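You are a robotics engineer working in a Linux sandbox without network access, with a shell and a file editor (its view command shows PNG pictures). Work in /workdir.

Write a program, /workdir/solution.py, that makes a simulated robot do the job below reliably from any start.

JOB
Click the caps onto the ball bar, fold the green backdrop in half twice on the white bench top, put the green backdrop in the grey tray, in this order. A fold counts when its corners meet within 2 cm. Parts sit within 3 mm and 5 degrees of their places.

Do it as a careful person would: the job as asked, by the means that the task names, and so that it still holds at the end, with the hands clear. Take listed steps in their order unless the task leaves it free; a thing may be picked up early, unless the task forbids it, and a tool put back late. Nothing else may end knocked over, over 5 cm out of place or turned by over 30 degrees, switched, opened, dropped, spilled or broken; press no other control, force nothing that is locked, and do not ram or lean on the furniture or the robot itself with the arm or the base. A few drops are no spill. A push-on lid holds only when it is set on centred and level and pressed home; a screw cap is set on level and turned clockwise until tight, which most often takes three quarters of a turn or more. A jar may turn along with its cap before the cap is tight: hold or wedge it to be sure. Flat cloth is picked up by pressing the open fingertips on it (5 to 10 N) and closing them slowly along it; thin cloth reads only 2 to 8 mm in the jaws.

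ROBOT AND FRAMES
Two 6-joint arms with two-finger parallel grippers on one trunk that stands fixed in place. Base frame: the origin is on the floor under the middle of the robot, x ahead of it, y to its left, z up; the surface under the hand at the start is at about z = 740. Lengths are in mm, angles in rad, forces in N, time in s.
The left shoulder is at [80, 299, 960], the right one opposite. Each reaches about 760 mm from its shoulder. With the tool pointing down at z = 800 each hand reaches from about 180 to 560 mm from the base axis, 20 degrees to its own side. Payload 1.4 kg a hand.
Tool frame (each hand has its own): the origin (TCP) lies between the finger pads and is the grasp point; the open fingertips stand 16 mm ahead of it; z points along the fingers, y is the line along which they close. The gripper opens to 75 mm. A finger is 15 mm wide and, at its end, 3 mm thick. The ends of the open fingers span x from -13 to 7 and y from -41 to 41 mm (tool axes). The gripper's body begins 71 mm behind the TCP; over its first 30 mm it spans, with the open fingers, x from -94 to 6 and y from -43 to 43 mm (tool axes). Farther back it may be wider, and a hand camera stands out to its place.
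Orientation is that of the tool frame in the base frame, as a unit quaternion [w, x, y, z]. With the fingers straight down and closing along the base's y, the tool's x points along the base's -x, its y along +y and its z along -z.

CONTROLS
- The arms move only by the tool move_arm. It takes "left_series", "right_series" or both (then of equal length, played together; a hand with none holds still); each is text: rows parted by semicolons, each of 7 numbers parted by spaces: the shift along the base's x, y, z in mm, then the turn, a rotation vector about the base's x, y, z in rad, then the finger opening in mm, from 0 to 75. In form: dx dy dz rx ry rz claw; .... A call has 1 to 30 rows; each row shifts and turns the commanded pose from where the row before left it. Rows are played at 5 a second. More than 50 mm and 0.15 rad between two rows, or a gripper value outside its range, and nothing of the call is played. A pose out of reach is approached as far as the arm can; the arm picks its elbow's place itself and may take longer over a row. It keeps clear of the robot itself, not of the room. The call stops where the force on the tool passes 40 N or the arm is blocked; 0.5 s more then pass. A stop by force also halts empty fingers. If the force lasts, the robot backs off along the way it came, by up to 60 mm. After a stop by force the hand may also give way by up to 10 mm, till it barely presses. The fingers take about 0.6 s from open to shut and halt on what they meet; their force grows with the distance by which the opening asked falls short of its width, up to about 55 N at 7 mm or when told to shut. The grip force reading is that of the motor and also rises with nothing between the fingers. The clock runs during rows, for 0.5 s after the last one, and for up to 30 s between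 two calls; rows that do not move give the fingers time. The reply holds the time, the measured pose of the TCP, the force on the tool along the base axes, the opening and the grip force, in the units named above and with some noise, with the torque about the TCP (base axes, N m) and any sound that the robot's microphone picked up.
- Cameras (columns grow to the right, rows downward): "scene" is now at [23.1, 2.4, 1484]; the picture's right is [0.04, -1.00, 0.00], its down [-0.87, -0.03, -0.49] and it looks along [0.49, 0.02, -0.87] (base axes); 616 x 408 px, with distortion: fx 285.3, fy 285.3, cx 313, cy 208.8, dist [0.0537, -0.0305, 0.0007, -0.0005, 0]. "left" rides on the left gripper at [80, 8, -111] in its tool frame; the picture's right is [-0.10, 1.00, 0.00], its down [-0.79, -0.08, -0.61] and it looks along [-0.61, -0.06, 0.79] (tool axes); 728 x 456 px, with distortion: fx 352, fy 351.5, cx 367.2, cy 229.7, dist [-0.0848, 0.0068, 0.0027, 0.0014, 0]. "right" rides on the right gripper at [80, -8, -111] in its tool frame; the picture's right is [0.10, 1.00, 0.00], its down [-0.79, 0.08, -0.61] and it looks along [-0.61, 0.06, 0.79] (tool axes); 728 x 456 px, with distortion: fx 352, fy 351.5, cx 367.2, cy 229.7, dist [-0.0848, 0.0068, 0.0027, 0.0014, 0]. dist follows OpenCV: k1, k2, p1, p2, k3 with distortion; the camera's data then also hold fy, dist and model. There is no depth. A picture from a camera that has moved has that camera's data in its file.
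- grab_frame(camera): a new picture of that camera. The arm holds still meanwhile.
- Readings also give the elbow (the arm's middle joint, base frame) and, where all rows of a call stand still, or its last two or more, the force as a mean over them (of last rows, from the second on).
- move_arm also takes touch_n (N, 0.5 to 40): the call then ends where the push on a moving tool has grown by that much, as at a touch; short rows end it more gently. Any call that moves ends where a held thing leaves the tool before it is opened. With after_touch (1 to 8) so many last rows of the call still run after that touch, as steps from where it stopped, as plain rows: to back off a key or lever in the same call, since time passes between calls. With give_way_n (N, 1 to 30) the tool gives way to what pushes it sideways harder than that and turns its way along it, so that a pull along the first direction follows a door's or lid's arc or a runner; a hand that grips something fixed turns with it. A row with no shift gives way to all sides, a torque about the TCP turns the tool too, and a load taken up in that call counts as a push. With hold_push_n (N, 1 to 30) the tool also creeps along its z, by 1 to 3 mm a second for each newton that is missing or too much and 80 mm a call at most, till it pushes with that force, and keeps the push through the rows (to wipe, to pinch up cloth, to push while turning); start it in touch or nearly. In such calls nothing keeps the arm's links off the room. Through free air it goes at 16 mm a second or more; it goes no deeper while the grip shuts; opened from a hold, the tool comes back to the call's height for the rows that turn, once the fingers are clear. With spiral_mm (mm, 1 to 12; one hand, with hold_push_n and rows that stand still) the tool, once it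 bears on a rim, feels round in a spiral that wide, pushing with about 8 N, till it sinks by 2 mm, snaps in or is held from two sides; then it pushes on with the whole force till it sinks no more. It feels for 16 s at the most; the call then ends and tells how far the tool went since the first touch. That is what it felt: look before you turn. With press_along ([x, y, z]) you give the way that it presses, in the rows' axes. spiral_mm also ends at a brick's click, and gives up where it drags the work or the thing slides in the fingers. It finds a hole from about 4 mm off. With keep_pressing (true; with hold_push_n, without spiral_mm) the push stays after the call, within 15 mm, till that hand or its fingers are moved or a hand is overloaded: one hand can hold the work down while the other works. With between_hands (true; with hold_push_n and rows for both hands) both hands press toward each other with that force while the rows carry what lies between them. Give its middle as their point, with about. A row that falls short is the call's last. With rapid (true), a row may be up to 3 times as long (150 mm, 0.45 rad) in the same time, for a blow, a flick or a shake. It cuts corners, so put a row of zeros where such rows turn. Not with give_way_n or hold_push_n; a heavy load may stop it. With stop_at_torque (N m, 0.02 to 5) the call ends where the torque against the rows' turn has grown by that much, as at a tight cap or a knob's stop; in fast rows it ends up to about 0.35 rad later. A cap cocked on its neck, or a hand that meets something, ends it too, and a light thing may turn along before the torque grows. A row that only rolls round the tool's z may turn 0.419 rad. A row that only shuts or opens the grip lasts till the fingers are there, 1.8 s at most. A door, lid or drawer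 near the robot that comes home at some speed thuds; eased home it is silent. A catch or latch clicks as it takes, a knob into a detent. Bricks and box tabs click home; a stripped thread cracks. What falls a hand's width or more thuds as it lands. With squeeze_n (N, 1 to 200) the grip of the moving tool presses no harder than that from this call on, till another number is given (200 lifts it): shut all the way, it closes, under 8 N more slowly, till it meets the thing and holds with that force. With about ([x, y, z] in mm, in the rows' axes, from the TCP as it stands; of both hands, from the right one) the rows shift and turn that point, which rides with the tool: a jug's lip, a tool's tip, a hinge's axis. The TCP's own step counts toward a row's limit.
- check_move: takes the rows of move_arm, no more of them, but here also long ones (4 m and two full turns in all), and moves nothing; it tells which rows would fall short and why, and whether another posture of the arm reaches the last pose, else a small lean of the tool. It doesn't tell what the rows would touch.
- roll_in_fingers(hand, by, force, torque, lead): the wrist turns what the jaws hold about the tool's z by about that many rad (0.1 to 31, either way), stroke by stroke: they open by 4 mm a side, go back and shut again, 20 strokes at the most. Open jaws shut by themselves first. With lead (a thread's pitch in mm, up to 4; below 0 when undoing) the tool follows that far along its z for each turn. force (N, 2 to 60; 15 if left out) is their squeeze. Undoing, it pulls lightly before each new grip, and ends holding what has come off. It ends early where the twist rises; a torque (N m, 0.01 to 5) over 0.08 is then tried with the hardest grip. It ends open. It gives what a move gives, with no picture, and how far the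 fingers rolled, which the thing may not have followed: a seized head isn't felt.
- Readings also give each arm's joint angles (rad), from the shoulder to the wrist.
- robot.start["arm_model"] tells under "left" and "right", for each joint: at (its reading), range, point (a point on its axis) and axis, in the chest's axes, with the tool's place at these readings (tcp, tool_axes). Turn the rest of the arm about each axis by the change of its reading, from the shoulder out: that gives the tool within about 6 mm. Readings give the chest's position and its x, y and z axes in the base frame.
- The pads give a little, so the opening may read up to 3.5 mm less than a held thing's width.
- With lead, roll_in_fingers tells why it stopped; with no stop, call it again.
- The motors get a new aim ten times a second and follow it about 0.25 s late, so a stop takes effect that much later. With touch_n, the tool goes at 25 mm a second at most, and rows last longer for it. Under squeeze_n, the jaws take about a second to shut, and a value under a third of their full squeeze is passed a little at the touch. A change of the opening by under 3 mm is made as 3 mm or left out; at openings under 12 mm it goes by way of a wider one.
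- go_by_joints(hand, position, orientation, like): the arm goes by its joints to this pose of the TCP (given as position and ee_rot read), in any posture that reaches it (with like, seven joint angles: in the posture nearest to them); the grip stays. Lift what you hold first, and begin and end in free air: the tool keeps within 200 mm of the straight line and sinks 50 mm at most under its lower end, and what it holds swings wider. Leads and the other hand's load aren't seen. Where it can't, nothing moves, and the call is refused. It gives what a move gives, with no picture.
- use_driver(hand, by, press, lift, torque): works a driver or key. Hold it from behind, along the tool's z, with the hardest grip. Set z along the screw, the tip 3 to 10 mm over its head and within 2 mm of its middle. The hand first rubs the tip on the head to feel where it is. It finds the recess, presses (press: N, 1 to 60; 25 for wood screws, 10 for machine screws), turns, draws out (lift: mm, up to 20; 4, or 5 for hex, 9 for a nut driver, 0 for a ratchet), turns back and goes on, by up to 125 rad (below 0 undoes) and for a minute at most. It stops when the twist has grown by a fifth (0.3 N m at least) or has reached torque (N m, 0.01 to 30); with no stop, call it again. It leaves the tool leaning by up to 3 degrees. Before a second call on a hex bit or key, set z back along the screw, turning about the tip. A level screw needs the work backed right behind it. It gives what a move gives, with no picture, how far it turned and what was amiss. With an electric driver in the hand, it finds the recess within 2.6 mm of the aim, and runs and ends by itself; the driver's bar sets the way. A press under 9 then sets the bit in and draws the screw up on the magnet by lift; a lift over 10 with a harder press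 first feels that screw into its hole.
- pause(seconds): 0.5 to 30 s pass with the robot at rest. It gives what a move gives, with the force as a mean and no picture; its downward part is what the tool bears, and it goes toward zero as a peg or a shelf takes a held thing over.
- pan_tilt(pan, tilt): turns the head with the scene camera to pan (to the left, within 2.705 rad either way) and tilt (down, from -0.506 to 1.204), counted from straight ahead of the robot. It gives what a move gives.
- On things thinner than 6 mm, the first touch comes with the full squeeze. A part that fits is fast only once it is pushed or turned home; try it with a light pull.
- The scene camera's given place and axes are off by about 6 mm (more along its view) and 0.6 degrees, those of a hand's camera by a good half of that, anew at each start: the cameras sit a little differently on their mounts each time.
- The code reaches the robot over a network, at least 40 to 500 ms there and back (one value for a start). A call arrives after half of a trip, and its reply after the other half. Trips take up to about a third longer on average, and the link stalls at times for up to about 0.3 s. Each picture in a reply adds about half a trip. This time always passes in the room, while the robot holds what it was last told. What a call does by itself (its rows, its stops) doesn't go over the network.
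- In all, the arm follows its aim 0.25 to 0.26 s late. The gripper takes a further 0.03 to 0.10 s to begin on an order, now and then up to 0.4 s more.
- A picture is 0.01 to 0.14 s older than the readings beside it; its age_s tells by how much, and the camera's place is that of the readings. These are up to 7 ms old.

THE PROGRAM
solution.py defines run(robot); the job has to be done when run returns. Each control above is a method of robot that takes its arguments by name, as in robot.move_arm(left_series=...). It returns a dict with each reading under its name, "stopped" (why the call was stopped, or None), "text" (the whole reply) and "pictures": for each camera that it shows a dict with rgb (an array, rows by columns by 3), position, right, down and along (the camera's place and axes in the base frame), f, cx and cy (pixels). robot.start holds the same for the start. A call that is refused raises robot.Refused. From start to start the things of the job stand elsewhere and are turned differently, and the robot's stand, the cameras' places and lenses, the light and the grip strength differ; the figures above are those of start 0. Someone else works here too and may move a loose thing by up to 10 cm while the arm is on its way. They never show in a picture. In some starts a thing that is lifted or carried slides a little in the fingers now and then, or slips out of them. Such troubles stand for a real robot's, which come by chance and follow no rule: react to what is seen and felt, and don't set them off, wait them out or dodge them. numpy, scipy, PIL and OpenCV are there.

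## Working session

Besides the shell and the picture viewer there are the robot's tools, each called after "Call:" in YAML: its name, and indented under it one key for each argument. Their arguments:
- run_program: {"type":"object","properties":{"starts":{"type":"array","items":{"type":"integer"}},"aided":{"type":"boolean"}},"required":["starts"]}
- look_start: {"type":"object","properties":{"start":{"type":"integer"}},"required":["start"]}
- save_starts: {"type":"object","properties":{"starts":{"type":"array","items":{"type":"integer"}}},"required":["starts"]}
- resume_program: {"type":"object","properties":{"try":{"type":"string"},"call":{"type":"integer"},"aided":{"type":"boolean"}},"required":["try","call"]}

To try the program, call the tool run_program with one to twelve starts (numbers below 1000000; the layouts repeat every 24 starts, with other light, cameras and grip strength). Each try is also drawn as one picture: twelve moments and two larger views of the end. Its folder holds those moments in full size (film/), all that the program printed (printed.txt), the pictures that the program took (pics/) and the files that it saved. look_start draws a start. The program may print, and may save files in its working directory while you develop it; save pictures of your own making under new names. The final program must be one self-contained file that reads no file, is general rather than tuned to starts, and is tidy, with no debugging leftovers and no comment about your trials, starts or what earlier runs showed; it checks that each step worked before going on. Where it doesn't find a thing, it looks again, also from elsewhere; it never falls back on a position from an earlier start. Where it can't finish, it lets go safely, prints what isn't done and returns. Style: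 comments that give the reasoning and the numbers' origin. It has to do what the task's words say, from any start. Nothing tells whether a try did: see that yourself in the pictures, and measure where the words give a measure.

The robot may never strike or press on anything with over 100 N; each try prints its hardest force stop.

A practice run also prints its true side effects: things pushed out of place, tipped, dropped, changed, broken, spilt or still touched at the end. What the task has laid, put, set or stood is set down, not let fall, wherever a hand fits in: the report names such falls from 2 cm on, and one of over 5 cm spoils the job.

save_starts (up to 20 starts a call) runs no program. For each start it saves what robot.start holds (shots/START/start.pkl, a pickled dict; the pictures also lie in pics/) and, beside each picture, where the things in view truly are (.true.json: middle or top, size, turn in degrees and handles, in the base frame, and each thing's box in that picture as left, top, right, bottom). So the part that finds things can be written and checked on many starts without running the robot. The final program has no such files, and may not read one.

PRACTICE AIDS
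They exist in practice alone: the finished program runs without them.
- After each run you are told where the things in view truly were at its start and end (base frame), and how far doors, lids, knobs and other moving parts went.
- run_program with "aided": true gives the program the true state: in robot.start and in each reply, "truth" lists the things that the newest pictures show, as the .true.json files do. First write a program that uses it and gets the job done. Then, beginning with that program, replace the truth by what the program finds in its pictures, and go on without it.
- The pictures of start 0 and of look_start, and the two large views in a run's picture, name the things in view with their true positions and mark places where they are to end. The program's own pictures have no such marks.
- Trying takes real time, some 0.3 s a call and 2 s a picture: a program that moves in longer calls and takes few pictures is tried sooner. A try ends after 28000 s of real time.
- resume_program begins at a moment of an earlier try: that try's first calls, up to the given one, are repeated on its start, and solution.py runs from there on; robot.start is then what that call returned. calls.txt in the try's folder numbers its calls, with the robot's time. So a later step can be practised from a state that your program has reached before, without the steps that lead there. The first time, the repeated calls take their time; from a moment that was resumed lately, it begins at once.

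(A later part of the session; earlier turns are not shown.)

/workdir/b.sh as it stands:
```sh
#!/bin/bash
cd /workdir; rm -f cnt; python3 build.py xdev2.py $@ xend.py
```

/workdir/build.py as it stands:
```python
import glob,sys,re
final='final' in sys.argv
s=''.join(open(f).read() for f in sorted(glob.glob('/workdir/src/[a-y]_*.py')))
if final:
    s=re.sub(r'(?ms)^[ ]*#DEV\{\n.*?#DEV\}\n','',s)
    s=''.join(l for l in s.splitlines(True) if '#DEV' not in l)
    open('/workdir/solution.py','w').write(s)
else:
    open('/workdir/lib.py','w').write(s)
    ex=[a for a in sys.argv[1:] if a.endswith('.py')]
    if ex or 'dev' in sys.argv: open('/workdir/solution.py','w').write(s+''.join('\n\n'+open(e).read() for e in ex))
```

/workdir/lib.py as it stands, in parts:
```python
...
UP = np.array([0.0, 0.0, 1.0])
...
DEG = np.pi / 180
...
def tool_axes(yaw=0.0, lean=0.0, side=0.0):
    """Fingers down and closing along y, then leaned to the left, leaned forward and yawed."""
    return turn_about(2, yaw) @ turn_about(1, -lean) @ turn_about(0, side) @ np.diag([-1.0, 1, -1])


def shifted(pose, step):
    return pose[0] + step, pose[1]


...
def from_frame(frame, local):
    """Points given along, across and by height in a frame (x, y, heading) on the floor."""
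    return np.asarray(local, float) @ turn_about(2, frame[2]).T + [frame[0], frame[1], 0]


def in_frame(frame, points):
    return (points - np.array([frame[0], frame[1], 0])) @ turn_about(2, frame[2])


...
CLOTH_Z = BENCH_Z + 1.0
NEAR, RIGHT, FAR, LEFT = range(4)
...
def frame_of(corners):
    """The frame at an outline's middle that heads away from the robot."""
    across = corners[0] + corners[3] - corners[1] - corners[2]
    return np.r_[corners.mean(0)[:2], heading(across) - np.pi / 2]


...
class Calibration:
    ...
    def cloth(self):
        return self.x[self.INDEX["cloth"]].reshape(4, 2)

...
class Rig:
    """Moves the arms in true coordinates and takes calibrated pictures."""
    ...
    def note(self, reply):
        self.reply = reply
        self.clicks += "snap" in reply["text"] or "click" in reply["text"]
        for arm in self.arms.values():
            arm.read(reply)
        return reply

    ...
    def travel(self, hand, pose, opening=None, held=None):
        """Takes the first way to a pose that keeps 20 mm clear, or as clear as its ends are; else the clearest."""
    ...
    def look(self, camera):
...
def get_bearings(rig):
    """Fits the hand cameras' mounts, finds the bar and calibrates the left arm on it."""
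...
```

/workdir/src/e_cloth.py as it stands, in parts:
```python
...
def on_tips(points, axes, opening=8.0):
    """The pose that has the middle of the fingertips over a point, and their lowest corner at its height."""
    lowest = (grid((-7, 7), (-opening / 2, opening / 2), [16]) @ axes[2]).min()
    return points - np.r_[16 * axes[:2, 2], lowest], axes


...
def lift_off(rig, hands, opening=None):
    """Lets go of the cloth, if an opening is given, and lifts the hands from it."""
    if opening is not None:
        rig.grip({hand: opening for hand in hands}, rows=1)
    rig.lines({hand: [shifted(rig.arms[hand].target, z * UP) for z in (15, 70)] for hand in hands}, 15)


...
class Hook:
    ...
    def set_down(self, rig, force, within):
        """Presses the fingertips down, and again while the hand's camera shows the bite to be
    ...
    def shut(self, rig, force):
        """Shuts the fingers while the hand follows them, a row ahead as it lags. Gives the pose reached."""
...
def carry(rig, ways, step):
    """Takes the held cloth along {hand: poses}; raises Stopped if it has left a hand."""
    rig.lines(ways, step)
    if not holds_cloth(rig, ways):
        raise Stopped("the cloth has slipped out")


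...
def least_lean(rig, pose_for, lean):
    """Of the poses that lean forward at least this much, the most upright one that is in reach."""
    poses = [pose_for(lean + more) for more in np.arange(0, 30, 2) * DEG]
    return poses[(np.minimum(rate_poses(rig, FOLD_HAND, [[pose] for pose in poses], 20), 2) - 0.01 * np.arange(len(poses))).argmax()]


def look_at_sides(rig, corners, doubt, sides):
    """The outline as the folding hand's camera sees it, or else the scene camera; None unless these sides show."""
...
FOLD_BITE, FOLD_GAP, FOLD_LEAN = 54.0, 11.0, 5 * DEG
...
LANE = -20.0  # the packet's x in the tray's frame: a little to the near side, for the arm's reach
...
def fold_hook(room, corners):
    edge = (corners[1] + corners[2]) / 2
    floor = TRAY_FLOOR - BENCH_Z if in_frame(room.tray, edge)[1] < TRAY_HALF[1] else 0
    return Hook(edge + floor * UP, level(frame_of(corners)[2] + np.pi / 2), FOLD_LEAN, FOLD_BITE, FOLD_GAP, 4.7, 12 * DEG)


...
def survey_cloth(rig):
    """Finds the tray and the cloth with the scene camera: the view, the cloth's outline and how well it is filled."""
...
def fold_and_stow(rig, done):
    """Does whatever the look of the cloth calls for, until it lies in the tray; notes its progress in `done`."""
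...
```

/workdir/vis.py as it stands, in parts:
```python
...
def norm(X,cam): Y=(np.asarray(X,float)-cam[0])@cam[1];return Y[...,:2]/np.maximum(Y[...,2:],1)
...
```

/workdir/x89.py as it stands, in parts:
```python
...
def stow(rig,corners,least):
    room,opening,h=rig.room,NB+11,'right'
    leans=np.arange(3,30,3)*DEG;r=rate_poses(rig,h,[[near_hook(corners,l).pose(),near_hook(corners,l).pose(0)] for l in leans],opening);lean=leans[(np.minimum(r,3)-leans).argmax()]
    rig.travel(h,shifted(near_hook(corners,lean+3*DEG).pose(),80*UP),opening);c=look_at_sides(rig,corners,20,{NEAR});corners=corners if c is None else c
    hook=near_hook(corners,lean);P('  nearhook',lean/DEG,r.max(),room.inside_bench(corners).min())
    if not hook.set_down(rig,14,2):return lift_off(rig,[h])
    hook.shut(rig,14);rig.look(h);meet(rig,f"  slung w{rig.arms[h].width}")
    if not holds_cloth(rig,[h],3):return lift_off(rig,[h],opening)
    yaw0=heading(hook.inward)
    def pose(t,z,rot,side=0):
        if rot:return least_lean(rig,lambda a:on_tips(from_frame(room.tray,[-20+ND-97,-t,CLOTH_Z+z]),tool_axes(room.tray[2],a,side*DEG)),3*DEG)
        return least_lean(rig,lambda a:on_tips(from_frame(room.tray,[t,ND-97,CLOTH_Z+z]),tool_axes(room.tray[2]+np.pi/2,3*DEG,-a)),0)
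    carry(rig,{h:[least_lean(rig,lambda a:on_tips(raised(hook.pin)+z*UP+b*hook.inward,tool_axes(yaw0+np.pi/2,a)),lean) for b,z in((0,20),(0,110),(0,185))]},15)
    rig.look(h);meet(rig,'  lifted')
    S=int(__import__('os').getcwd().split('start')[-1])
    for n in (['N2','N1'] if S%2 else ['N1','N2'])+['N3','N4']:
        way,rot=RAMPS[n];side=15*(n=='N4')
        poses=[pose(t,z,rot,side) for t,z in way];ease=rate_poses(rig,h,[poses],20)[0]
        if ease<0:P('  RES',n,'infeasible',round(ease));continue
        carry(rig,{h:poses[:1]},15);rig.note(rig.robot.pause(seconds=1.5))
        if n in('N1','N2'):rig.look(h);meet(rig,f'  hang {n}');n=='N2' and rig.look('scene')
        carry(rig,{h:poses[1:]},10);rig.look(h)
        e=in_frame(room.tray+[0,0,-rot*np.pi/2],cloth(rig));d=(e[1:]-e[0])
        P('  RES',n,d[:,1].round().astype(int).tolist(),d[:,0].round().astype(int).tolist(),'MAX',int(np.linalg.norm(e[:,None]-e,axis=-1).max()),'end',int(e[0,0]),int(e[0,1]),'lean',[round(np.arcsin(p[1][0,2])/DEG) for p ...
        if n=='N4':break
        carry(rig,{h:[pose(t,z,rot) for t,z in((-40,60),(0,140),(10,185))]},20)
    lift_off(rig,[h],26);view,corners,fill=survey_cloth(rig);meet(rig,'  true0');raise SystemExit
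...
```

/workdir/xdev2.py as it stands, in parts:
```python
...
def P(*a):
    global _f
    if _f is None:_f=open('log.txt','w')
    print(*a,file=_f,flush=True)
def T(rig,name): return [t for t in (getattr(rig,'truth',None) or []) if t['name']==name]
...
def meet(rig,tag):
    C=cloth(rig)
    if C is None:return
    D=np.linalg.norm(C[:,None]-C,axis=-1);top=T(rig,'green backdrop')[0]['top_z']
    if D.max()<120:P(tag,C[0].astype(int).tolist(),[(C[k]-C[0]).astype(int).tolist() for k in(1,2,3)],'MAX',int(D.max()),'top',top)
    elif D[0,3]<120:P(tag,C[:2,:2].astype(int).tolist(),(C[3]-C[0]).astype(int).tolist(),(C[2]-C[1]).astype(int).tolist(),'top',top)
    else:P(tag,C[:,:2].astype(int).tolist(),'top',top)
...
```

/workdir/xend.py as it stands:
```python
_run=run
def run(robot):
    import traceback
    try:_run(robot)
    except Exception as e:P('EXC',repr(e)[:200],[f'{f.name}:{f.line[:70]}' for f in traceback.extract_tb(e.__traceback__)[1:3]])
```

Call:
run_program:
  starts: [72,73,74,75,76,77,78,79,80,81,82,83]
  aided: true

```text
start 72: the program ran to its end; ended at 376 s after 213 calls; force stops 0; side effects: none; picture: runs/205_start72/film.png
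truly, at the start (base frame, mm): sphere cap middle [653.0, 451.0, 759.0], turned -31.0 degrees; sphere cap middle [361.0, 394.0, 759.0], turned 169.0 degrees; sphere cap middle [281.0, 362.0, 759.0], turned -144.0 degrees; sphere cap middle [476.0, 379.0, 759.0], turned 149.0 degrees; green backdrop middle [440.0, 44.0, 741.0], its own corners [[278.0, 225.0, 741.0], [296.0, -154.0, 741.0], [604.0, -137.0, 741.0], [582.0, 241.0, 742.0]], 98% lying open; white bench top top [498.0, -295.0, 740.0], turned -90.0 degrees; tray top [412.0, -342.0, 744.0], turned -90.0 degrees; ball bar middle [383.0, 290.0, 771.0], turned -90.0 degrees; grey tray middle [412.0, -342.0, 752.0], turned -90.0 degrees
truly, at the end (base frame, mm): sphere cap middle [653.0, 451.0, 759.0], turned -31.0 degrees; sphere cap middle [432.0, 463.0, 759.0], turned 161.0 degrees; sphere cap middle [281.0, 362.0, 759.0], turned -144.0 degrees; sphere cap middle [476.0, 379.0, 759.0], turned 149.0 degrees; green backdrop middle [382.0, -324.0, 748.0], its own corners [[457.0, -413.0, 745.0], [457.0, -408.0, 757.0], [468.0, -405.0, 752.0], [459.0, -411.0, 748.0]], 26% lying open; white bench top top [498.0, -295.0, 740.0], turned -90.0 degrees; tray top [412.0, -342.0, 744.0], turned -90.0 degrees; ball bar middle [383.0, 290.0, 771.0], turned -90.0 degrees; grey tray middle [412.0, -342.0, 752.0], turned -90.0 degrees

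start 73: the program ran to its end; ended at 426 s after 200 calls; force stops 0; side effects: none; picture: runs/205_start73/film.png
truly, at the start (base frame, mm): sphere cap middle [388.0, 440.0, 759.0], turned -104.0 degrees; sphere cap middle [473.0, 442.0, 759.0], turned -176.0 degrees; sphere cap middle [641.0, 232.0, 759.0], turned 90.0 degrees; sphere cap middle [644.0, 425.0, 759.0], turned -149.0 degrees; green backdrop middle [479.0, 13.0, 741.0], its own corners [[302.0, 180.0, 741.0], [352.0, -196.0, 741.0], [657.0, -154.0, 741.0], [604.0, 221.0, 742.0]], 99% lying open; white bench top top [548.0, -295.0, 740.0], turned -90.0 degrees; tray top [464.0, -370.0, 744.0], turned -88.0 degrees; ball bar middle [433.0, 290.0, 771.0], turned -90.0 degrees
truly, at the end (base frame, mm): sphere cap middle [388.0, 440.0, 759.0], turned -104.0 degrees; sphere cap middle [473.0, 442.0, 759.0], turned -176.0 degrees; sphere cap middle [641.0, 232.0, 759.0], turned 90.0 degrees; sphere cap middle [644.0, 425.0, 759.0], turned -149.0 degrees; green backdrop middle [452.0, -340.0, 750.0], its own corners [[545.0, -411.0, 745.0], [539.0, -416.0, 752.0], [539.0, -416.0, 750.0], [533.0, -417.0, 747.0]], 24% lying open; white bench top top [548.0, -295.0, 740.0], turned -90.0 degrees; tray top [464.0, -369.0, 744.0], turned -88.0 degrees; ball bar middle [433.0, 290.0, 771.0], turned -90.0 degrees; grey tray middle [464.0, -369.0, 752.0], turned -88.0 degrees

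start 74: the program ran to its end; ended at 376 s after 215 calls; force stops 0; side effects: none; picture: runs/205_start74/film.png
truly, at the start (base frame, mm): sphere cap middle [546.0, 408.0, 759.0], turned -100.0 degrees; sphere cap middle [461.0, 504.0, 759.0], turned 75.0 degrees; sphere cap middle [641.0, 464.0, 759.0], turned -38.0 degrees; sphere cap middle [444.0, 432.0, 759.0], turned -157.0 degrees; green backdrop middle [492.0, 82.0, 741.0], its own corners [[313.0, 247.0, 741.0], [368.0, -129.0, 741.0], [673.0, -83.0, 741.0], [615.0, 291.0, 742.0]], 99% lying open; white bench top top [598.0, -245.0, 740.0], turned -90.0 degrees; tray top [565.0, -274.0, 744.0], turned -85.0 degrees; ball bar middle [483.0, 340.0, 771.0], turned -90.0 degrees
truly, at the end (base frame, mm): sphere cap middle [546.0, 408.0, 759.0], turned -100.0 degrees; sphere cap middle [461.0, 504.0, 759.0], turned 75.0 degrees; sphere cap middle [641.0, 464.0, 759.0], turned -38.0 degrees; sphere cap middle [444.0, 432.0, 759.0], turned -157.0 degrees; green backdrop middle [550.0, -249.0, 750.0], its own corners [[659.0, -287.0, 745.0], [649.0, -303.0, 753.0], [660.0, -294.0, 749.0], [663.0, -275.0, 747.0]], 25% lying open; white bench top top [598.0, -245.0, 740.0], turned -90.0 degrees; tray top [565.0, -274.0, 744.0], turned -85.0 degrees; ball bar middle [483.0, 340.0, 771.0], turned -90.0 degrees; hexagon post middle [451.0, -496.0, 776.0], turned -90.0 degrees; grey tray middle [565.0, -274.0, 752.0], turned -85.0 degrees; hexagon post middle [509.0, -496.0, 776.0], turned -90.0 degrees

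start 75: the program ran to its end; ended at 443 s after 219 calls; force stops 0; side effects: none; picture: runs/205_start75/film.png
truly, at the start (base frame, mm): sphere cap middle [516.0, 562.0, 759.0], turned -4.0 degrees; sphere cap middle [274.0, 516.0, 759.0], turned 90.0 degrees; sphere cap middle [376.0, 471.0, 759.0], turned 172.0 degrees; sphere cap middle [659.0, 474.0, 759.0], turned 48.0 degrees; green backdrop middle [440.0, 135.0, 741.0], its own corners [[278.0, 316.0, 741.0], [296.0, -63.0, 741.0], [604.0, -47.0, 741.0], [582.0, 331.0, 742.0]], 98% lying open; white bench top top [548.0, -195.0, 740.0], turned -90.0 degrees; tray top [536.0, -239.0, 744.0], turned -91.0 degrees; ball bar middle [433.0, 390.0, 771.0], turned -90.0 degrees; grey tray middle [536.0, -239.0, 752.0], turned -91.0 degrees
truly, at the end (base frame, mm): sphere cap middle [516.0, 562.0, 759.0], turned -4.0 degrees; sphere cap middle [274.0, 516.0, 759.0], turned 90.0 degrees; sphere cap middle [376.0, 471.0, 759.0], turned 172.0 degrees; sphere cap middle [659.0, 474.0, 759.0], turned 48.0 degrees; green backdrop middle [511.0, -218.0, 751.0], its own corners [[589.0, -285.0, 745.0], [594.0, -297.0, 750.0], [605.0, -290.0, 746.0], [599.0, -269.0, 746.0]], 24% lying open; white bench top top [548.0, -195.0, 740.0], turned -90.0 degrees; tray top [536.0, -239.0, 744.0], turned -91.0 degrees; hexagon post middle [401.0, -446.0, 776.0], turned -90.0 degrees; hexagon post middle [459.0, -446.0, 776.0], turned -90.0 degrees; ball bar middle [433.0, 390.0, 771.0], turned -90.0 degrees; hexagon post middle [517.0, -446.0, 776.0], turned -90.0 degrees; hexagon post middle [401.0, -504.0, 776.0], turned -90.0 degrees; grey tray middle [536.0, -239.0, 752.0], turned -91.0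 degrees; hexagon post middle [459.0, -504.0, 776.0], turned -90.0 degrees; hexagon post middle [575.0, -446.0, 776.0], turned -90.0 degrees; hexagon post middle [517.0, -504.0, 776.0], turned -90.0 degrees

start 76: the program ran to its end; ended at 424 s after 236 calls; force stops 0; side effects: none; picture: runs/205_start76/film.png
truly, at the start (base frame, mm): sphere cap middle [381.0, 436.0, 759.0], turned -113.0 degrees; sphere cap middle [459.0, 395.0, 759.0], turned 19.0 degrees; sphere cap middle [662.0, 305.0, 759.0], turned 58.0 degrees; sphere cap middle [773.0, 303.0, 759.0], turned 151.0 degrees; green backdrop middle [551.0, 37.0, 741.0], its own corners [[384.0, 213.0, 741.0], [413.0, -165.0, 741.0], [720.0, -139.0, 741.0], [687.0, 237.0, 742.0]], 99% lying open; white bench top top [598.0, -295.0, 740.0], turned -90.0 degrees; tray top [534.0, -341.0, 744.0], turned -90.0 degrees; ball bar middle [483.0, 290.0, 771.0], turned -90.0 degrees
truly, at the end (base frame, mm): sphere cap middle [381.0, 436.0, 759.0], turned -113.0 degrees; sphere cap middle [459.0, 395.0, 759.0], turned 19.0 degrees; sphere cap middle [662.0, 305.0, 759.0], turned 58.0 degrees; sphere cap middle [773.0, 303.0, 759.0], turned 151.0 degrees; green backdrop middle [517.0, -312.0, 752.0], its own corners [[625.0, -336.0, 745.0], [613.0, -366.0, 746.0], [632.0, -344.0, 760.0], [627.0, -329.0, 747.0]], 24% lying open; white bench top top [598.0, -295.0, 740.0], turned -90.0 degrees; tray top [534.0, -341.0, 744.0], turned -90.0 degrees; ball bar middle [483.0, 290.0, 771.0], turned -90.0 degrees; grey tray middle [534.0, -341.0, 752.0], turned -90.0 degrees

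start 77: the program ran to its end; ended at 493 s after 228 calls; force stops 0; side effects: none; picture: runs/205_start77/film.png
truly, at the start (base frame, mm): sphere cap middle [363.0, 367.0, 759.0], turned -75.0 degrees; sphere cap middle [568.0, 369.0, 759.0], turned -92.0 degrees; sphere cap middle [272.0, 385.0, 759.0], turned 87.0 degrees; sphere cap middle [395.0, 459.0, 759.0], turned -61.0 degrees; green backdrop middle [439.0, 30.0, 741.0], its own corners [[249.0, 182.0, 741.0], [330.0, -189.0, 741.0], [631.0, -122.0, 741.0], [546.0, 247.0, 742.0]], 99% lying open; white bench top top [498.0, -295.0, 740.0], turned -90.0 degrees; tray top [395.0, -358.0, 744.0], turned -84.0 degrees; ball bar middle [383.0, 290.0, 771.0], turned -90.0 degrees; grey tray middle [395.0, -358.0, 752.0], turned -84.0 degrees
truly, at the end (base frame, mm): sphere cap middle [363.0, 367.0, 759.0], turned -75.0 degrees; sphere cap middle [568.0, 369.0, 759.0], turned -92.0 degrees; sphere cap middle [272.0, 385.0, 759.0], turned 87.0 degrees; sphere cap middle [395.0, 459.0, 759.0], turned -61.0 degrees; green backdrop middle [374.0, -339.0, 749.0], its own corners [[478.0, -405.0, 745.0], [439.0, -420.0, 754.0], [455.0, -414.0, 748.0], [460.0, -410.0, 748.0]], 26% lying open; white bench top top [498.0, -295.0, 740.0], turned -90.0 degrees; tray top [395.0, -358.0, 744.0], turned -84.0 degrees; ball bar middle [383.0, 290.0, 771.0], turned -90.0 degrees; grey tray middle [395.0, -358.0, 752.0], turned -84.0 degrees

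start 78: the program ran to its end; ended at 383 s after 204 calls; force stops 0; side effects: none; picture: runs/205_start78/film.png
truly, at the start (base frame, mm): sphere cap middle [308.0, 458.0, 759.0], turned -95.0 degrees; sphere cap middle [675.0, 287.0, 759.0], turned 16.0 degrees; sphere cap middle [237.0, 379.0, 759.0], turned 15.0 degrees; sphere cap middle [537.0, 457.0, 759.0], turned 102.0 degrees; green backdrop middle [433.0, 23.0, 741.0], its own corners [[256.0, 190.0, 741.0], [307.0, -187.0, 741.0], [612.0, -144.0, 741.0], [558.0, 231.0, 742.0]], 99% lying open; white bench top top [498.0, -295.0, 740.0], turned -90.0 degrees; tray top [404.0, -333.0, 744.0], turned -86.0 degrees; ball bar middle [383.0, 290.0, 771.0], turned -90.0 degrees; grey tray middle [404.0, -333.0, 752.0], turned -86.0 degrees
truly, at the end (base frame, mm): sphere cap middle [308.0, 458.0, 759.0], turned -95.0 degrees; sphere cap middle [675.0, 287.0, 759.0], turned 16.0 degrees; sphere cap middle [237.0, 379.0, 759.0], turned 15.0 degrees; sphere cap middle [537.0, 457.0, 759.0], turned 102.0 degrees; green backdrop middle [386.0, -301.0, 751.0], its own corners [[481.0, -350.0, 745.0], [479.0, -360.0, 753.0], [491.0, -350.0, 750.0], [487.0, -349.0, 747.0]], 24% lying open; white bench top top [498.0, -295.0, 740.0], turned -90.0 degrees; tray top [404.0, -333.0, 744.0], turned -86.0 degrees; ball bar middle [383.0, 290.0, 771.0], turned -90.0 degrees; grey tray middle [404.0, -333.0, 752.0], turned -86.0 degrees

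start 79: the program ran to its end; ended at 372 s after 217 calls; force stops 0; side effects: none; picture: runs/205_start79/film.png
truly, at the start (base frame, mm): sphere cap middle [369.0, 407.0, 759.0], turned 150.0 degrees; sphere cap middle [671.0, 347.0, 759.0], turned -40.0 degrees; sphere cap middle [475.0, 358.0, 759.0], turned -75.0 degrees; sphere cap middle [601.0, 382.0, 759.0], turned -87.0 degrees; green backdrop middle [534.0, 26.0, 741.0], its own corners [[373.0, 208.0, 741.0], [389.0, -171.0, 741.0], [697.0, -156.0, 741.0], [677.0, 222.0, 742.0]], 99% lying open; white bench top top [598.0, -295.0, 740.0], turned -90.0 degrees; tray top [553.0, -377.0, 744.0], turned -87.0 degrees; ball bar middle [483.0, 290.0, 771.0], turned -90.0 degrees
truly, at the end (base frame, mm): sphere cap middle [369.0, 407.0, 759.0], turned 150.0 degrees; sphere cap middle [671.0, 347.0, 759.0], turned -40.0 degrees; sphere cap middle [475.0, 358.0, 759.0], turned -75.0 degrees; sphere cap middle [601.0, 382.0, 759.0], turned -87.0 degrees; green backdrop middle [538.0, -359.0, 750.0], its own corners [[644.0, -392.0, 745.0], [629.0, -422.0, 753.0], [652.0, -406.0, 750.0], [645.0, -399.0, 747.0]], 25% lying open; white bench top top [598.0, -295.0, 740.0], turned -90.0 degrees; tray top [553.0, -377.0, 744.0], turned -87.0 degrees; ball bar middle [483.0, 290.0, 771.0], turned -90.0 degrees; grey tray middle [553.0, -377.0, 752.0], turned -87.0 degrees

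start 80: the program ran to its end; ended at 331 s after 196 calls; force stops 0; side effects: none; picture: runs/205_start80/film.png
truly, at the start (base frame, mm): sphere cap middle [396.0, 356.0, 759.0], turned -61.0 degrees; sphere cap middle [517.0, 349.0, 759.0], turned 155.0 degrees; sphere cap middle [564.0, 278.0, 759.0], turned 156.0 degrees; sphere cap middle [723.0, 272.0, 759.0], turned 1.0 degrees; green backdrop middle [544.0, -51.0, 741.0], its own corners [[375.0, 124.0, 741.0], [408.0, -254.0, 741.0], [714.0, -226.0, 741.0], [679.0, 150.0, 742.0]], 99% lying open; white bench top top [648.0, -395.0, 740.0], turned -90.0 degrees; tray top [537.0, -461.0, 744.0], turned -85.0 degrees; ball bar middle [533.0, 190.0, 771.0], turned -90.0 degrees; red reject bin middle [110.0, 561.0, 1010.0], turned 0.0 degrees
truly, at the end (base frame, mm): sphere cap middle [396.0, 356.0, 759.0], turned -61.0 degrees; sphere cap middle [517.0, 349.0, 759.0], turned 155.0 degrees; sphere cap middle [564.0, 278.0, 759.0], turned 156.0 degrees; sphere cap middle [723.0, 272.0, 759.0], turned 1.0 degrees; green backdrop middle [529.0, -427.0, 754.0], its own corners [[564.0, -456.0, 745.0], [627.0, -477.0, 755.0], [638.0, -453.0, 745.0], [574.0, -443.0, 745.0]], 22% lying open; white bench top top [648.0, -395.0, 740.0], turned -90.0 degrees; tray top [537.0, -461.0, 744.0], turned -85.0 degrees; ball bar middle [533.0, 190.0, 771.0], turned -90.0 degrees; red reject bin middle [110.0, 561.0, 1010.0], turned 0.0 degrees

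start 81: the program ran to its end; ended at 492 s after 248 calls; force stops 0; side effects: none; picture: runs/205_start81/film.png
truly, at the start (base frame, mm): sphere cap middle [479.0, 461.0, 759.0], turned -106.0 degrees; sphere cap middle [410.0, 474.0, 759.0], turned -73.0 degrees; sphere cap middle [641.0, 430.0, 759.0], turned 80.0 degrees; sphere cap middle [327.0, 423.0, 759.0], turned 62.0 degrees; green backdrop middle [524.0, 84.0, 741.0], its own corners [[344.0, 247.0, 741.0], [402.0, -128.0, 741.0], [706.0, -79.0, 741.0], [645.0, 294.0, 742.0]], 99% lying open; white bench top top [548.0, -245.0, 740.0], turned -90.0 degrees; tray top [513.0, -323.0, 744.0], turned -87.0 degrees; red reject bin middle [10.0, 711.0, 1010.0], turned 0.0 degrees; ball bar middle [433.0, 340.0, 771.0], turned -90.0 degrees; lid middle [0.0, 681.0, 697.0], turned 0.0 degrees
truly, at the end (base frame, mm): sphere cap middle [479.0, 461.0, 759.0], turned -106.0 degrees; sphere cap middle [410.0, 474.0, 759.0], turned -73.0 degrees; sphere cap middle [641.0, 430.0, 759.0], turned 80.0 degrees; sphere cap middle [327.0, 423.0, 759.0], turned 62.0 degrees; green backdrop middle [499.0, -305.0, 750.0], its own corners [[595.0, -364.0, 745.0], [594.0, -362.0, 753.0], [598.0, -372.0, 750.0], [598.0, -368.0, 747.0]], 25% lying open; white bench top top [548.0, -245.0, 740.0], turned -90.0 degrees; tray top [513.0, -323.0, 744.0], turned -87.0 degrees; ball bar middle [433.0, 340.0, 771.0], turned -90.0 degrees; grey tray middle [513.0, -323.0, 752.0], turned -87.0 degrees; hexagon post middle [401.0, -496.0, 776.0], turned -90.0 degrees; hexagon post middle [459.0, -496.0, 776.0], turned -90.0 degrees; hexagon post middle [517.0, -496.0, 776.0], turned -90.0 degrees

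start 82: the program ran to its end; ended at 382 s after 189 calls; force stops 0; side effects: none; picture: runs/205_start82/film.png
truly, at the start (base frame, mm): sphere cap middle [613.0, 347.0, 759.0], turned -86.0 degrees; sphere cap middle [408.0, 371.0, 759.0], turned -10.0 degrees; sphere cap middle [248.0, 357.0, 759.0], turned 78.0 degrees; sphere cap middle [350.0, 429.0, 759.0], turned 177.0 degrees; green backdrop middle [444.0, 21.0, 741.0], its own corners [[277.0, 197.0, 741.0], [306.0, -181.0, 741.0], [613.0, -156.0, 741.0], [580.0, 221.0, 742.0]], 99% lying open; white bench top top [498.0, -295.0, 740.0], turned -90.0 degrees; tray top [436.0, -350.0, 744.0], turned -103.0 degrees; ball bar middle [383.0, 290.0, 771.0], turned -90.0 degrees; grey tray middle [436.0, -350.0, 752.0], turned -103.0 degrees
truly, at the end (base frame, mm): sphere cap middle [613.0, 347.0, 759.0], turned -86.0 degrees; sphere cap middle [408.0, 371.0, 759.0], turned -10.0 degrees; sphere cap middle [248.0, 357.0, 759.0], turned 78.0 degrees; sphere cap middle [350.0, 429.0, 759.0], turned 177.0 degrees; green backdrop middle [424.0, -324.0, 750.0], its own corners [[513.0, -399.0, 745.0], [492.0, -412.0, 755.0], [507.0, -409.0, 752.0], [504.0, -407.0, 748.0]], 25% lying open; white bench top top [498.0, -295.0, 740.0], turned -90.0 degrees; tray top [436.0, -350.0, 744.0], turned -103.0 degrees; ball bar middle [383.0, 290.0, 771.0], turned -90.0 degrees; grey tray middle [436.0, -350.0, 752.0], turned -103.0 degrees

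start 83: the program ran to its end; ended at 392 s after 226 calls; force stops 0; side effects: none; picture: runs/205_start83/film.png
truly, at the start (base frame, mm): sphere cap middle [506.0, 302.0, 765.0], turned -75.0 degrees; sphere cap middle [517.0, 391.0, 759.0], turned 7.0 degrees; sphere cap middle [432.0, 317.0, 759.0], turned 64.0 degrees; green backdrop middle [582.0, -9.0, 741.0], its own corners [[406.0, 158.0, 741.0], [455.0, -218.0, 741.0], [760.0, -177.0, 741.0], [708.0, 198.0, 742.0]], 99% lying open; white bench top top [648.0, -345.0, 740.0], turned -90.0 degrees; tray top [524.0, -404.0, 744.0], turned -92.0 degrees; ball bar middle [533.0, 240.0, 771.0], turned -90.0 degrees
truly, at the end (base frame, mm): sphere cap middle [506.0, 302.0, 765.0], turned -75.0 degrees; sphere cap middle [701.0, 381.0, 759.0], turned -8.0 degrees; sphere cap middle [517.0, 391.0, 759.0], turned 7.0 degrees; sphere cap middle [432.0, 317.0, 759.0], turned 64.0 degrees; green backdrop middle [508.0, -390.0, 749.0], its own corners [[613.0, -449.0, 745.0], [601.0, -443.0, 753.0], [607.0, -453.0, 750.0], [608.0, -449.0, 747.0]], 24% lying open; white bench top top [648.0, -345.0, 740.0], turned -90.0 degrees; tray top [524.0, -404.0, 744.0], turned -92.0 degrees; ball bar middle [533.0, 240.0, 771.0], turned -90.0 degrees; grey tray middle [524.0, -404.0, 752.0], turned -92.0 degrees
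```

```bash
cd /workdir && python3 sum.py 205 | cut -c1-230; for s in 72 73 74 75 76 77 78 79 80 81 82 83; do echo -n "$s: "; grep -E "RES" runs/205_start$s/log.txt | sed -E 's/ +RES //; s/, /,/g; s/ lean.*//; s/ MAX /=/; s/ end /e/; s/infeasible/--/' | tr '\n' ' '; echo; done; grep -h -E "lifted|slung" runs/205_start7[2-7]/log.txt
```

```text
72: 97.0 | F1x2[0,-3,2][0,2,1] L0 b40.4x3 w4.1 | 0,-1,8 -1,7,6 0,-2,2=9/20 | b51.3 w8.4 | 0,5,12 11,8,7 2,2,3=15/23
73: 97.0 | F1x2[1,-3,2][1,2,1] L0 b40.1x2 w4.2 | 2,-4,8 4,-3,5 0,-3,2=9/16 | REPLY 331.9 ['stopped in row 12 (right hand): the held thing left the  | b52.2 w9.9 | -6,-5,7 -6,-5,5 -12,-6,2=13/30
74: 97.0 | F1x2[2,-3,2][0,2,2] L4 b40.2x3 w3.8 | 6,-7,9 3,1,5 2,-3,2=12/17 | b50.0 w9.0 | -10,-16,8 1,-7,4 4,12,2=31/33
75: 97.0 | F1x4[2,-4,3][0,1,2] L8 b40.6x1 w4.0 | 0,-7,8 1,-3,5 1,-4,3=10/16 | b51.4 w6.8 | 5,-12,5 16,-5,1 10,16,1=28/34
76: 97.0 | F1x2[1,-3,2][0,1,2] L0 b39.4x3 w4.0 | -1,0,8 -1,6,3 1,-3,2=9/21 | b52.7 w6.4 | -12,-30,1 7,-8,15 2,7,2=39/41
77: 97.0 | F1x3[1,-2,2][1,2,2] L0 b40.0x2 w4.9 | 2,-6,10 1,-2,5 0,-3,2=11/17 | b53.3 w6.6 | -39,-15,9 -23,-9,3 -18,-5,3=42/37
78: 118.0 | F1x2[2,-4,2][1,1,2] L0 b39.9x1 w3.8 | 4,-9,10 1,-2,6 1,-4,3=14/15 | b51.1 w6.7 | -2,-10,8 10,0,5 6,1,2=15/26
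79: 118.0 | F1x2[1,-3,2][1,2,1] L0 b40.7x3 w3.4 | -1,-2,7 1,8,5 1,-4,2=12/21 | b50.3 w4.3 | -15,-30,8 8,-14,5 1,-7,2=34/36
80: 118.0 | F1x2[13,-8,1][0,-4,2] L0 b41.1x3 w3.7 | 5,-3,8 0,12,2 13,-8,1=23/26 | b53.2 w7.8 | 63,-21,10 74,3,0 10,13,0=74/36
81: 118.0 | F1x4[1,-1,2][4,5,1] L0 b39.9x1 w3.9 | -2,1,9 2,1,4 1,-1,2=9/17 | b51.3 w9.2 | -1,2,8 3,-8,5 3,-4,2=11/35
82: 118.0 | F1x2[0,-2,2][1,2,1] L0 b40.3x1 w6.0 | 5,-10,10 4,-4,6 0,-3,2=15/17 | b51.2 w6.8 | -21,-13,10 -6,-10,7 -9,-8,3=26/29
83: 118.0 | F1x2[1,-3,2][1,1,2] L0 b39.9x1 w6.0 | -1,-4,8 0,-2,4 0,-3,2=9/16 | b50.7 w4.4 | -12,6,8 -6,-4,5 -5,0,2=15/30
72: N1 [-24,1,-1] [11,-1,2]=27e46 86 N2 [-5,4,-2] [-3,-6,2]=12e67 60 N3 [-8,5,2] [24,16,13]=26e73 51 N4 [2,12,3] [-6,-7,-2]=15e70 46 
73: N2 [-12,-14,-19] [3,6,6]=20e51 78 N1 [-4,-6,-10] [0,3,2]=10e43 93 N3 [-16,-20,-25] [9,11,12]=28e76 83 N4 [-7,-7,-13] [5,5,5]=14e46 79 
74: N1 -- -18 N2 [-17,-5,0] [17,12,-4]=27e40 86 N3 [-18,-7,1] [13,9,-5]=27e75 81 N4 [-12,0,5] [16,8,-12]=32e26 94 
75: N2 [-13,3,0] [8,-1,-11]=24e44 80 N1 [-14,7,1] [7,-8,-14]=26e48 79 N3 [-11,7,1] [24,12,-12]=37e69 63 N4 [11,21,10] [5,1,-16]=22e50 51 
76: N1 -- -1 N2 [-13,8,2] [16,3,1]=25e17 86 N3 [-13,8,2] [8,-4,-5]=24e55 84 N4 [-17,-5,2] [31,22,-8]=46e-11 92 
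77: N2 [-34,-19,-12] [2,1,0]=35e63 67 N1 [-39,-22,-15] [6,3,-1]=40e47 92 N3 [-43,-25,-22] [8,6,6]=44e88 71 N4 [-43,-26,-19] [10,6,2]=45e56 74 
78: N1 [-11,4,1] [11,-1,-2]=19e12 107 N2 [-8,6,4] [8,-2,-4]=18e29 84 N3 [-9,2,0] [6,-2,0]=14e59 84 N4 [-3,10,7] [11,2,0]=15e22 80 
79: N2 [-19,0,-3] [21,12,3]=29e28 90 N1 [-13,7,-2] [19,10,6]=24e23 103 N3 [-22,1,-3] [29,17,6]=37e50 90 N4 [-16,7,1] [29,14,6]=34e18 95 
80: N1 [-22,-3,-7] [-5,-15,11]=27e30 122 N2 -- 0 N3 [52,75,16] [-23,-30,-11]=80e83 16 N4 -- -44 
81: N2 [0,0,0] [-10,2,-3]=12e53 77 N1 [2,1,1] [-12,2,-4]=14e40 95 N3 [-1,2,1] [-8,5,1]=13e74 81 N4 [0,4,4] [-1,9,4]=11e42 82 
82: N1 [-11,1,-9] [12,8,9]=17e35 88 N2 [-13,-3,-10] [13,12,12]=20e38 79 N3 [-17,-4,-6] [16,12,10]=25e62 84 N4 [-18,-3,-7] [17,12,11]=26e31 88 
83: N2 [-11,-6,-5] [-8,3,0]=15e41 88 N1 [-9,-5,-4] [-3,9,6]=12e32 107 N3 [-11,-8,-5] [-3,10,5]=13e69 84 N4 [-11,-5,-4] [-5,4,0]=14e31 93 
  slung w8.4 [551, 54, 741] [[-3, -2, 8], [-3, 6, 5], [-1, -3, 2]] MAX 9 top 768.0
  lifted [438, 56, 782] [[34, -9, 18], [23, -6, 14], [9, -4, 7]] MAX 39 top 943.0
  slung w9.9 [511, 52, 741] [[3, -5, 8], [4, -3, 5], [0, -3, 2]] MAX 9 top 768.0
  lifted [413, 41, 787] [[28, 11, 21], [9, 4, 10], [8, 3, 8]] MAX 36 top 940.0
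  slung w9.0 [515, 109, 741] [[5, -8, 9], [3, 0, 5], [2, -4, 2]] MAX 13 top 764.0
  lifted [400, 125, 815] [[35, -8, 4], [32, -9, 4], [8, -3, 8]] MAX 36 top 952.0
  slung w6.8 [517, 129, 741] [[-2, -10, 8], [0, -4, 5], [1, -5, 3]] MAX 12 top 762.0
  lifted [424, 121, 785] [[41, -9, 25], [28, -5, 18], [7, -5, 11]] MAX 48 top 939.0
  slung w6.4 [540, 44, 741] [[-1, -2, 9], [-1, 5, 4], [1, -4, 2]] MAX 9 top 769.0
  lifted [452, 66, 830] [[38, -21, 8], [32, -21, 6], [13, -9, 6]] MAX 44 top 955.0
  slung w6.6 [526, 44, 741] [[-3, -8, 9], [1, -1, 5], [0, -2, 2]] MAX 12 top 769.0
  lifted [403, 50, 780] [[32, -26, 14], [16, -14, 10], [11, -11, 7]] MAX 43 top 939.0
```

```bash
cd /workdir; cat > t55.py <<'E'
import sys,glob,re,ast,numpy as np
for run in sys.argv[1:]:
  for d in sorted(glob.glob(f'runs/{run}_*'),key=lambda d:int(d.split('start')[1])):
    L=[l.strip() for l in open(d+'/log.txt')]
    def g(l):
        m=re.search(r'(\[\[.*\]\]) MAX',l);return np.array(ast.literal_eval(m[1])) if m else None
    for i,l in enumerate(L):
        if l.startswith('slung') and g(l) is not None:
            b=[g(x) for x in L[:i] if x.startswith('true') and g(x) is not None];a=[g(x) for x in L[i:] if x.startswith('true') and g(x) is not None]
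            up=[x for x in L[i:] if x.startswith('up')]
            if b and a:
                v=L[0][8:60] if L[0].startswith('VAR') else ''
                print(d[5:].replace('_start',':'),l.split()[1],'B',b[-1][0,:2],'grasp',(g(l)-b[-1])[0,:2],'D1',(a[0]-b[-1])[0,:2],'D2',(a[0]-b[-1])[1,:2],'D3',(a[0]-b[-1])[2,1],re.search(r'\[.*?\]',up[0])[0].replace(' ','') if up else '',re.sub(r"[ '{}]|FOLD_",'',v)[:24])
E
python3 t55.py 192 193 194 195 197 201 202 | sed 's/  */ /g'
```

```text
195:0 w8.5 B [-5 2] grasp [0 0] D1 [ 3 -10] D2 [ 0 -10] D3 -3 [11,17,6,4,4,4,4,5] 
195:2 w4.0 B [ 4 -11] grasp [-2 -1] D1 [ 2 -11] D2 [ 1 -11] D3 -8 [16,27,23,19,14,9,7,6] 
195:5 w7.0 B [-4 -8] grasp [1 0] D1 [1 7] D2 [1 1] D3 -1 [10,16,8,8,8,8,8,6] 
195:6 w10.0 B [ 6 -1] grasp [-1 0] D1 [-3 3] D2 [-3 1] D3 -1 [6,13,7,7,7,7,7,6] 
195:7 w8.0 B [-3 -3] grasp [ 0 -1] D1 [ 3 -7] D2 [ 2 -4] D3 -2 [6,11,6,6,6,6,6,6] 
195:10 w8.5 B [-1 -1] grasp [-1 -1] D1 [ 1 -11] D2 [ 2 -10] D3 -1 [10,18,8,0,-3,-3,-3,2] 
195:11 w8.7 B [-3 -5] grasp [0 1] D1 [-1 -6] D2 [ 0 -7] D3 0 [8,14,8,5,3,3,3,4] 
197:2 w6.3 B [ 6 -11] grasp [0 0] D1 [-1 6] D2 [0 3] D3 -1 [21,30,28,22,18,12,9,6] 
197:9 w8.5 B [ 25 -11] grasp [2 3] D1 [7 2] D2 [0 2] D3 0 [6,13,8,6,6,6,6,6] 
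197:12 w3.4 B [-1 -6] grasp [-2 -2] D1 [-2 -2] D2 [-1 2] D3 0 [6,17,13,7,2,-1,-1,3] 
197:12 w8.7 B [-3 -8] grasp [ 0 -3] D1 [ 3 -16] D2 [-3 -7] D3 -3 [6,17,13,7,2,-1,-1,3] 
197:14 w7.8 B [ -1 -11] grasp [-1 -2] D1 [ 3 -15] D2 [ 0 -11] D3 -12 [9,19,16,10,5,2,2,4] 
197:16 w8.2 B [ 1 -13] grasp [ 0 -2] D1 [ 7 -15] D2 [ -6 -10] D3 -7 [7,15,9,9,9,9,9,6] 
197:17 w9.9 B [ 4 -3] grasp [-1 0] D1 [-2 -7] D2 [-1 -2] D3 0 [11,15,14,2,1,1,1,4] 
197:18 w7.9 B [ -9 -13] grasp [2 0] D1 [ 2 -17] D2 [ 7 -18] D3 -3 [20,22,22,19,10,4,4] 
197:19 w7.4 B [ 31 -20] grasp [0 0] D1 [13 4] D2 [0 3] D3 10 [8,14,11,11,11,11,11,7] 
201:1 w6.1 B [ 1 -12] grasp [0 0] D1 [1 0] D2 [0 0] D3 -1 [7,13,7,5,5,5,5,5] INSET:35.0,END_BITE:41.5
201:3 w8.7 B [-4 -2] grasp [ 1 -1] D1 [ 8 -27] D2 [ 5 -18] D3 -6 [25,26,26,24,18,12,5,5] INSET:35.0,END_BITE:40.5
201:8 w8.9 B [-6 1] grasp [ 0 -1] D1 [ 3 -10] D2 [ 1 -5] D3 -2 [6,9,7,7,7,7,7,8] INSET:52.0,END_BITE:40.5
201:9 w7.0 B [-7 3] grasp [ 1 -8] D1 [ 2 -15] D2 [ 2 -9] D3 -9 [13,21,19,14,9,6,6,6] INSET:52.0,END_BITE:41.5
201:12 w8.4 B [ 2 -3] grasp [ 0 -1] D1 [ -2 -11] D2 [ 1 -1] D3 0 [17,21,21,18,12,5,-1,3] INSET:35.0,END_BITE:40.5
201:14 w8.4 B [-5 -2] grasp [ 1 -1] D1 [ 7 -34] D2 [ 4 -12] D3 -4 [17,24,22,16,10,5,2,4] INSET:52.0,END_BITE:40.5
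201:16 w9.8 B [ 23 -10] grasp [-1 -4] D1 [ 0 -10] D2 [ 0 -4] D3 0 [19,27,24,20,17,14,10,10] INSET:35.0,END_BITE:41.5
201:18 w4.2 B [-6 -4] grasp [ 3 -5] D1 [ 2 -5] D2 [ 0 -2] D3 -1 INSET:52.0,END_BITE:40.5
201:18 w7.5 B [-4 -9] grasp [ 2 -1] D1 [-1 -2] D2 [2 0] D3 -1 INSET:52.0,END_BITE:40.5
201:19 w8.6 B [-1 1] grasp [-1 0] D1 [ 1 -2] D2 [ 2 -3] D3 -2 [16,22,18,14,13,11,11,9] INSET:35.0,END_BITE:41.5
201:20 w8.4 B [-2 -5] grasp [0 0] D1 [-1 -4] D2 [ 1 -6] D3 -2 [10,17,9,6,3,3,3,4] INSET:52.0,END_BITE:41.5
201:21 w6.1 B [15 -7] grasp [ 1 -3] D1 [6 2] D2 [-5 8] D3 8 [18,27,22,19,16,12,11,7] INSET:52.0,END_BITE:41.5
201:22 w8.0 B [ 3 -11] grasp [-1 -2] D1 [-10 -11] D2 [-4 -6] D3 1 [14,22,20,19,14,8,3,3] INSET:35.0,END_BITE:40.5
201:22 w3.8 B [ -7 -22] grasp [ 3 -1] D1 [ 5 -2] D2 [ 1 -1] D3 0 INSET:35.0,END_BITE:40.5
202:25 w7.0 B [ 6 -9] grasp [0 0] D1 [ 6 -9] D2 [ 2 -1] D3 -2 MODE:B
202:26 w8.5 B [ 1 -14] grasp [ 0 -2] D1 [0 0] D2 [ 0 -3] D3 1 [10,20,19,17,12,7,7,6] MODE:A,PINCH_OPENING:34.
202:27 w8.5 B [ 5 -6] grasp [-1 1] D1 [ 0 -8] D2 [-3 -1] D3 -2 MODE:B
202:28 w6.2 B [ 6 -11] grasp [ 24 -14] D1 [ 3 30] D2 [ 2 19] D3 15 MODE:C
202:33 w10.4 B [-1 2] grasp [0 0] D1 [ 0 -9] D2 [-4 -6] D3 0 MODE:B,PINCH_OPENING:34.
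202:35 w9.3 B [ 2 -6] grasp [1 0] D1 [ 2 -13] D2 [-1 -6] D3 -5 [8,16,8,5,3,3,3,4] MODE:A,PINCH_OPENING:34.
202:36 w6.9 B [ 5 -9] grasp [ 18 -15] D1 [22 -3] D2 [19 -5] D3 0 MODE:C,PINCH_OPENING:34.
202:38 w6.3 B [ 5 -10] grasp [3 0] D1 [ -3 -15] D2 [ -3 -11] D3 -6 [9,18,14,10,3,2,2,4] MODE:A
202:40 w4.8 B [ 0 -2] grasp [ 0 -2] D1 [ 7 -31] D2 [ 10 -21] D3 -14 MODE:B
202:42 w6.2 B [ 0 -13] grasp [ 0 -2] D1 [ 5 -16] D2 [-1 -8] D3 -4 MODE:B,PINCH_OPENING:34.
202:45 w5.9 B [ 2 -3] grasp [14 -7] D1 [ 3 14] D2 [5 4] D3 3 MODE:C,PINCH_OPENING:34.
202:46 w8.0 B [ 2 -3] grasp [0 0] D1 [ 0 -9] D2 [ 4 -9] D3 -2 [14,22,17,14,10,3,0,3] MODE:A
```

```bash
cd /workdir && cat > x90.py <<'E'
PATHS={'P1':[(175,45,0),(130,58,0),(0,58,0),(-48,35,0),(-60,14,0)],
'P2':[(170,75,0),(115,92,0),(10,92,0),(-42,45,0),(-58,14,0)],
'P3':[(170,110,0),(135,168,0),(92,168,0),(88,150,0),(30,125,0),(-30,45,0),(-52,14,0)],
'P4':[(175,45,0),(130,62,-10),(70,66,-35),(0,62,-35),(-48,35,-35),(-60,14,-20)]}
def stow(rig,corners,least):
    room,opening,h=rig.room,FOLD_BITE+FOLD_GAP,'right'
    rig.travel(h,shifted(fold_hook(room,corners).pose(),80*UP),opening);c=look_at_sides(rig,corners,20,{RIGHT});corners=corners if c is None else c
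    hook=fold_hook(room,corners);hook.set_down(rig,14,2);hook.shut(rig,14);rig.look(h);meet(rig,f"  slung w{rig.arms[h].width}")
    x,y,_=in_frame(room.tray,hook.pin);yaw0=frame_of(corners)[2]
    def pose(along,z,side=0):
        s=np.clip((along-60)/max(y-60,1),0,1)
        return least_lean(rig,lambda lean:on_tips(from_frame(room.tray,[LANE+s*(x-LANE),along,CLOTH_Z+z]),tool_axes(room.tray[2]+s*(yaw0-room.tray[2]),lean,side*DEG)),FOLD_LEAN)
    def state():
        rig.look(h);e=in_frame(room.tray,cloth(rig));d=e[1:]-e[0];return np.r_[d[:,1],d[0,0]].round().astype(int),int(np.linalg.norm(e[:,None]-e,axis=-1).max()),int(e[0,1])
    names=list(PATHS);S=int(__import__('os').getcwd().split('start')[-1]);names=names[S%4:]+names[:S%4]
    for n in names:
        a=state();way=[pose(y-3,18)]+[pose(*p) for p in PATHS[n]]
        carry(rig,{h:way},12);b=state();t=T(rig,'grey tray')
        P('  RES',n,a[0][[0,3]].tolist(),'D',(b[0]-a[0]).tolist(),'MAX',b[1],'end',b[2],'lean',max(round(np.arcsin(p[1][0,2])/DEG) for p in way))
        if n==names[-1]:break
        carry(rig,{h:[pose(-40,60),pose(20,150),pose(30,195),pose(y+130,195)]},25);rig.note(rig.robot.pause(seconds=1))
        carry(rig,{h:[pose(y+128,172),pose(y+70,138),pose(y+12,50),pose(y,14)]},12)
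    lift_off(rig,[h],26);view,corners,fill=survey_cloth(rig);meet(rig,'  true0');raise SystemExit
def run(robot):
    rig=Rig(robot);get_bearings(rig)
    try:fold_and_stow(rig,set())
    except SystemExit:pass
E
./b.sh x90.py
```

```text
(no output)
```

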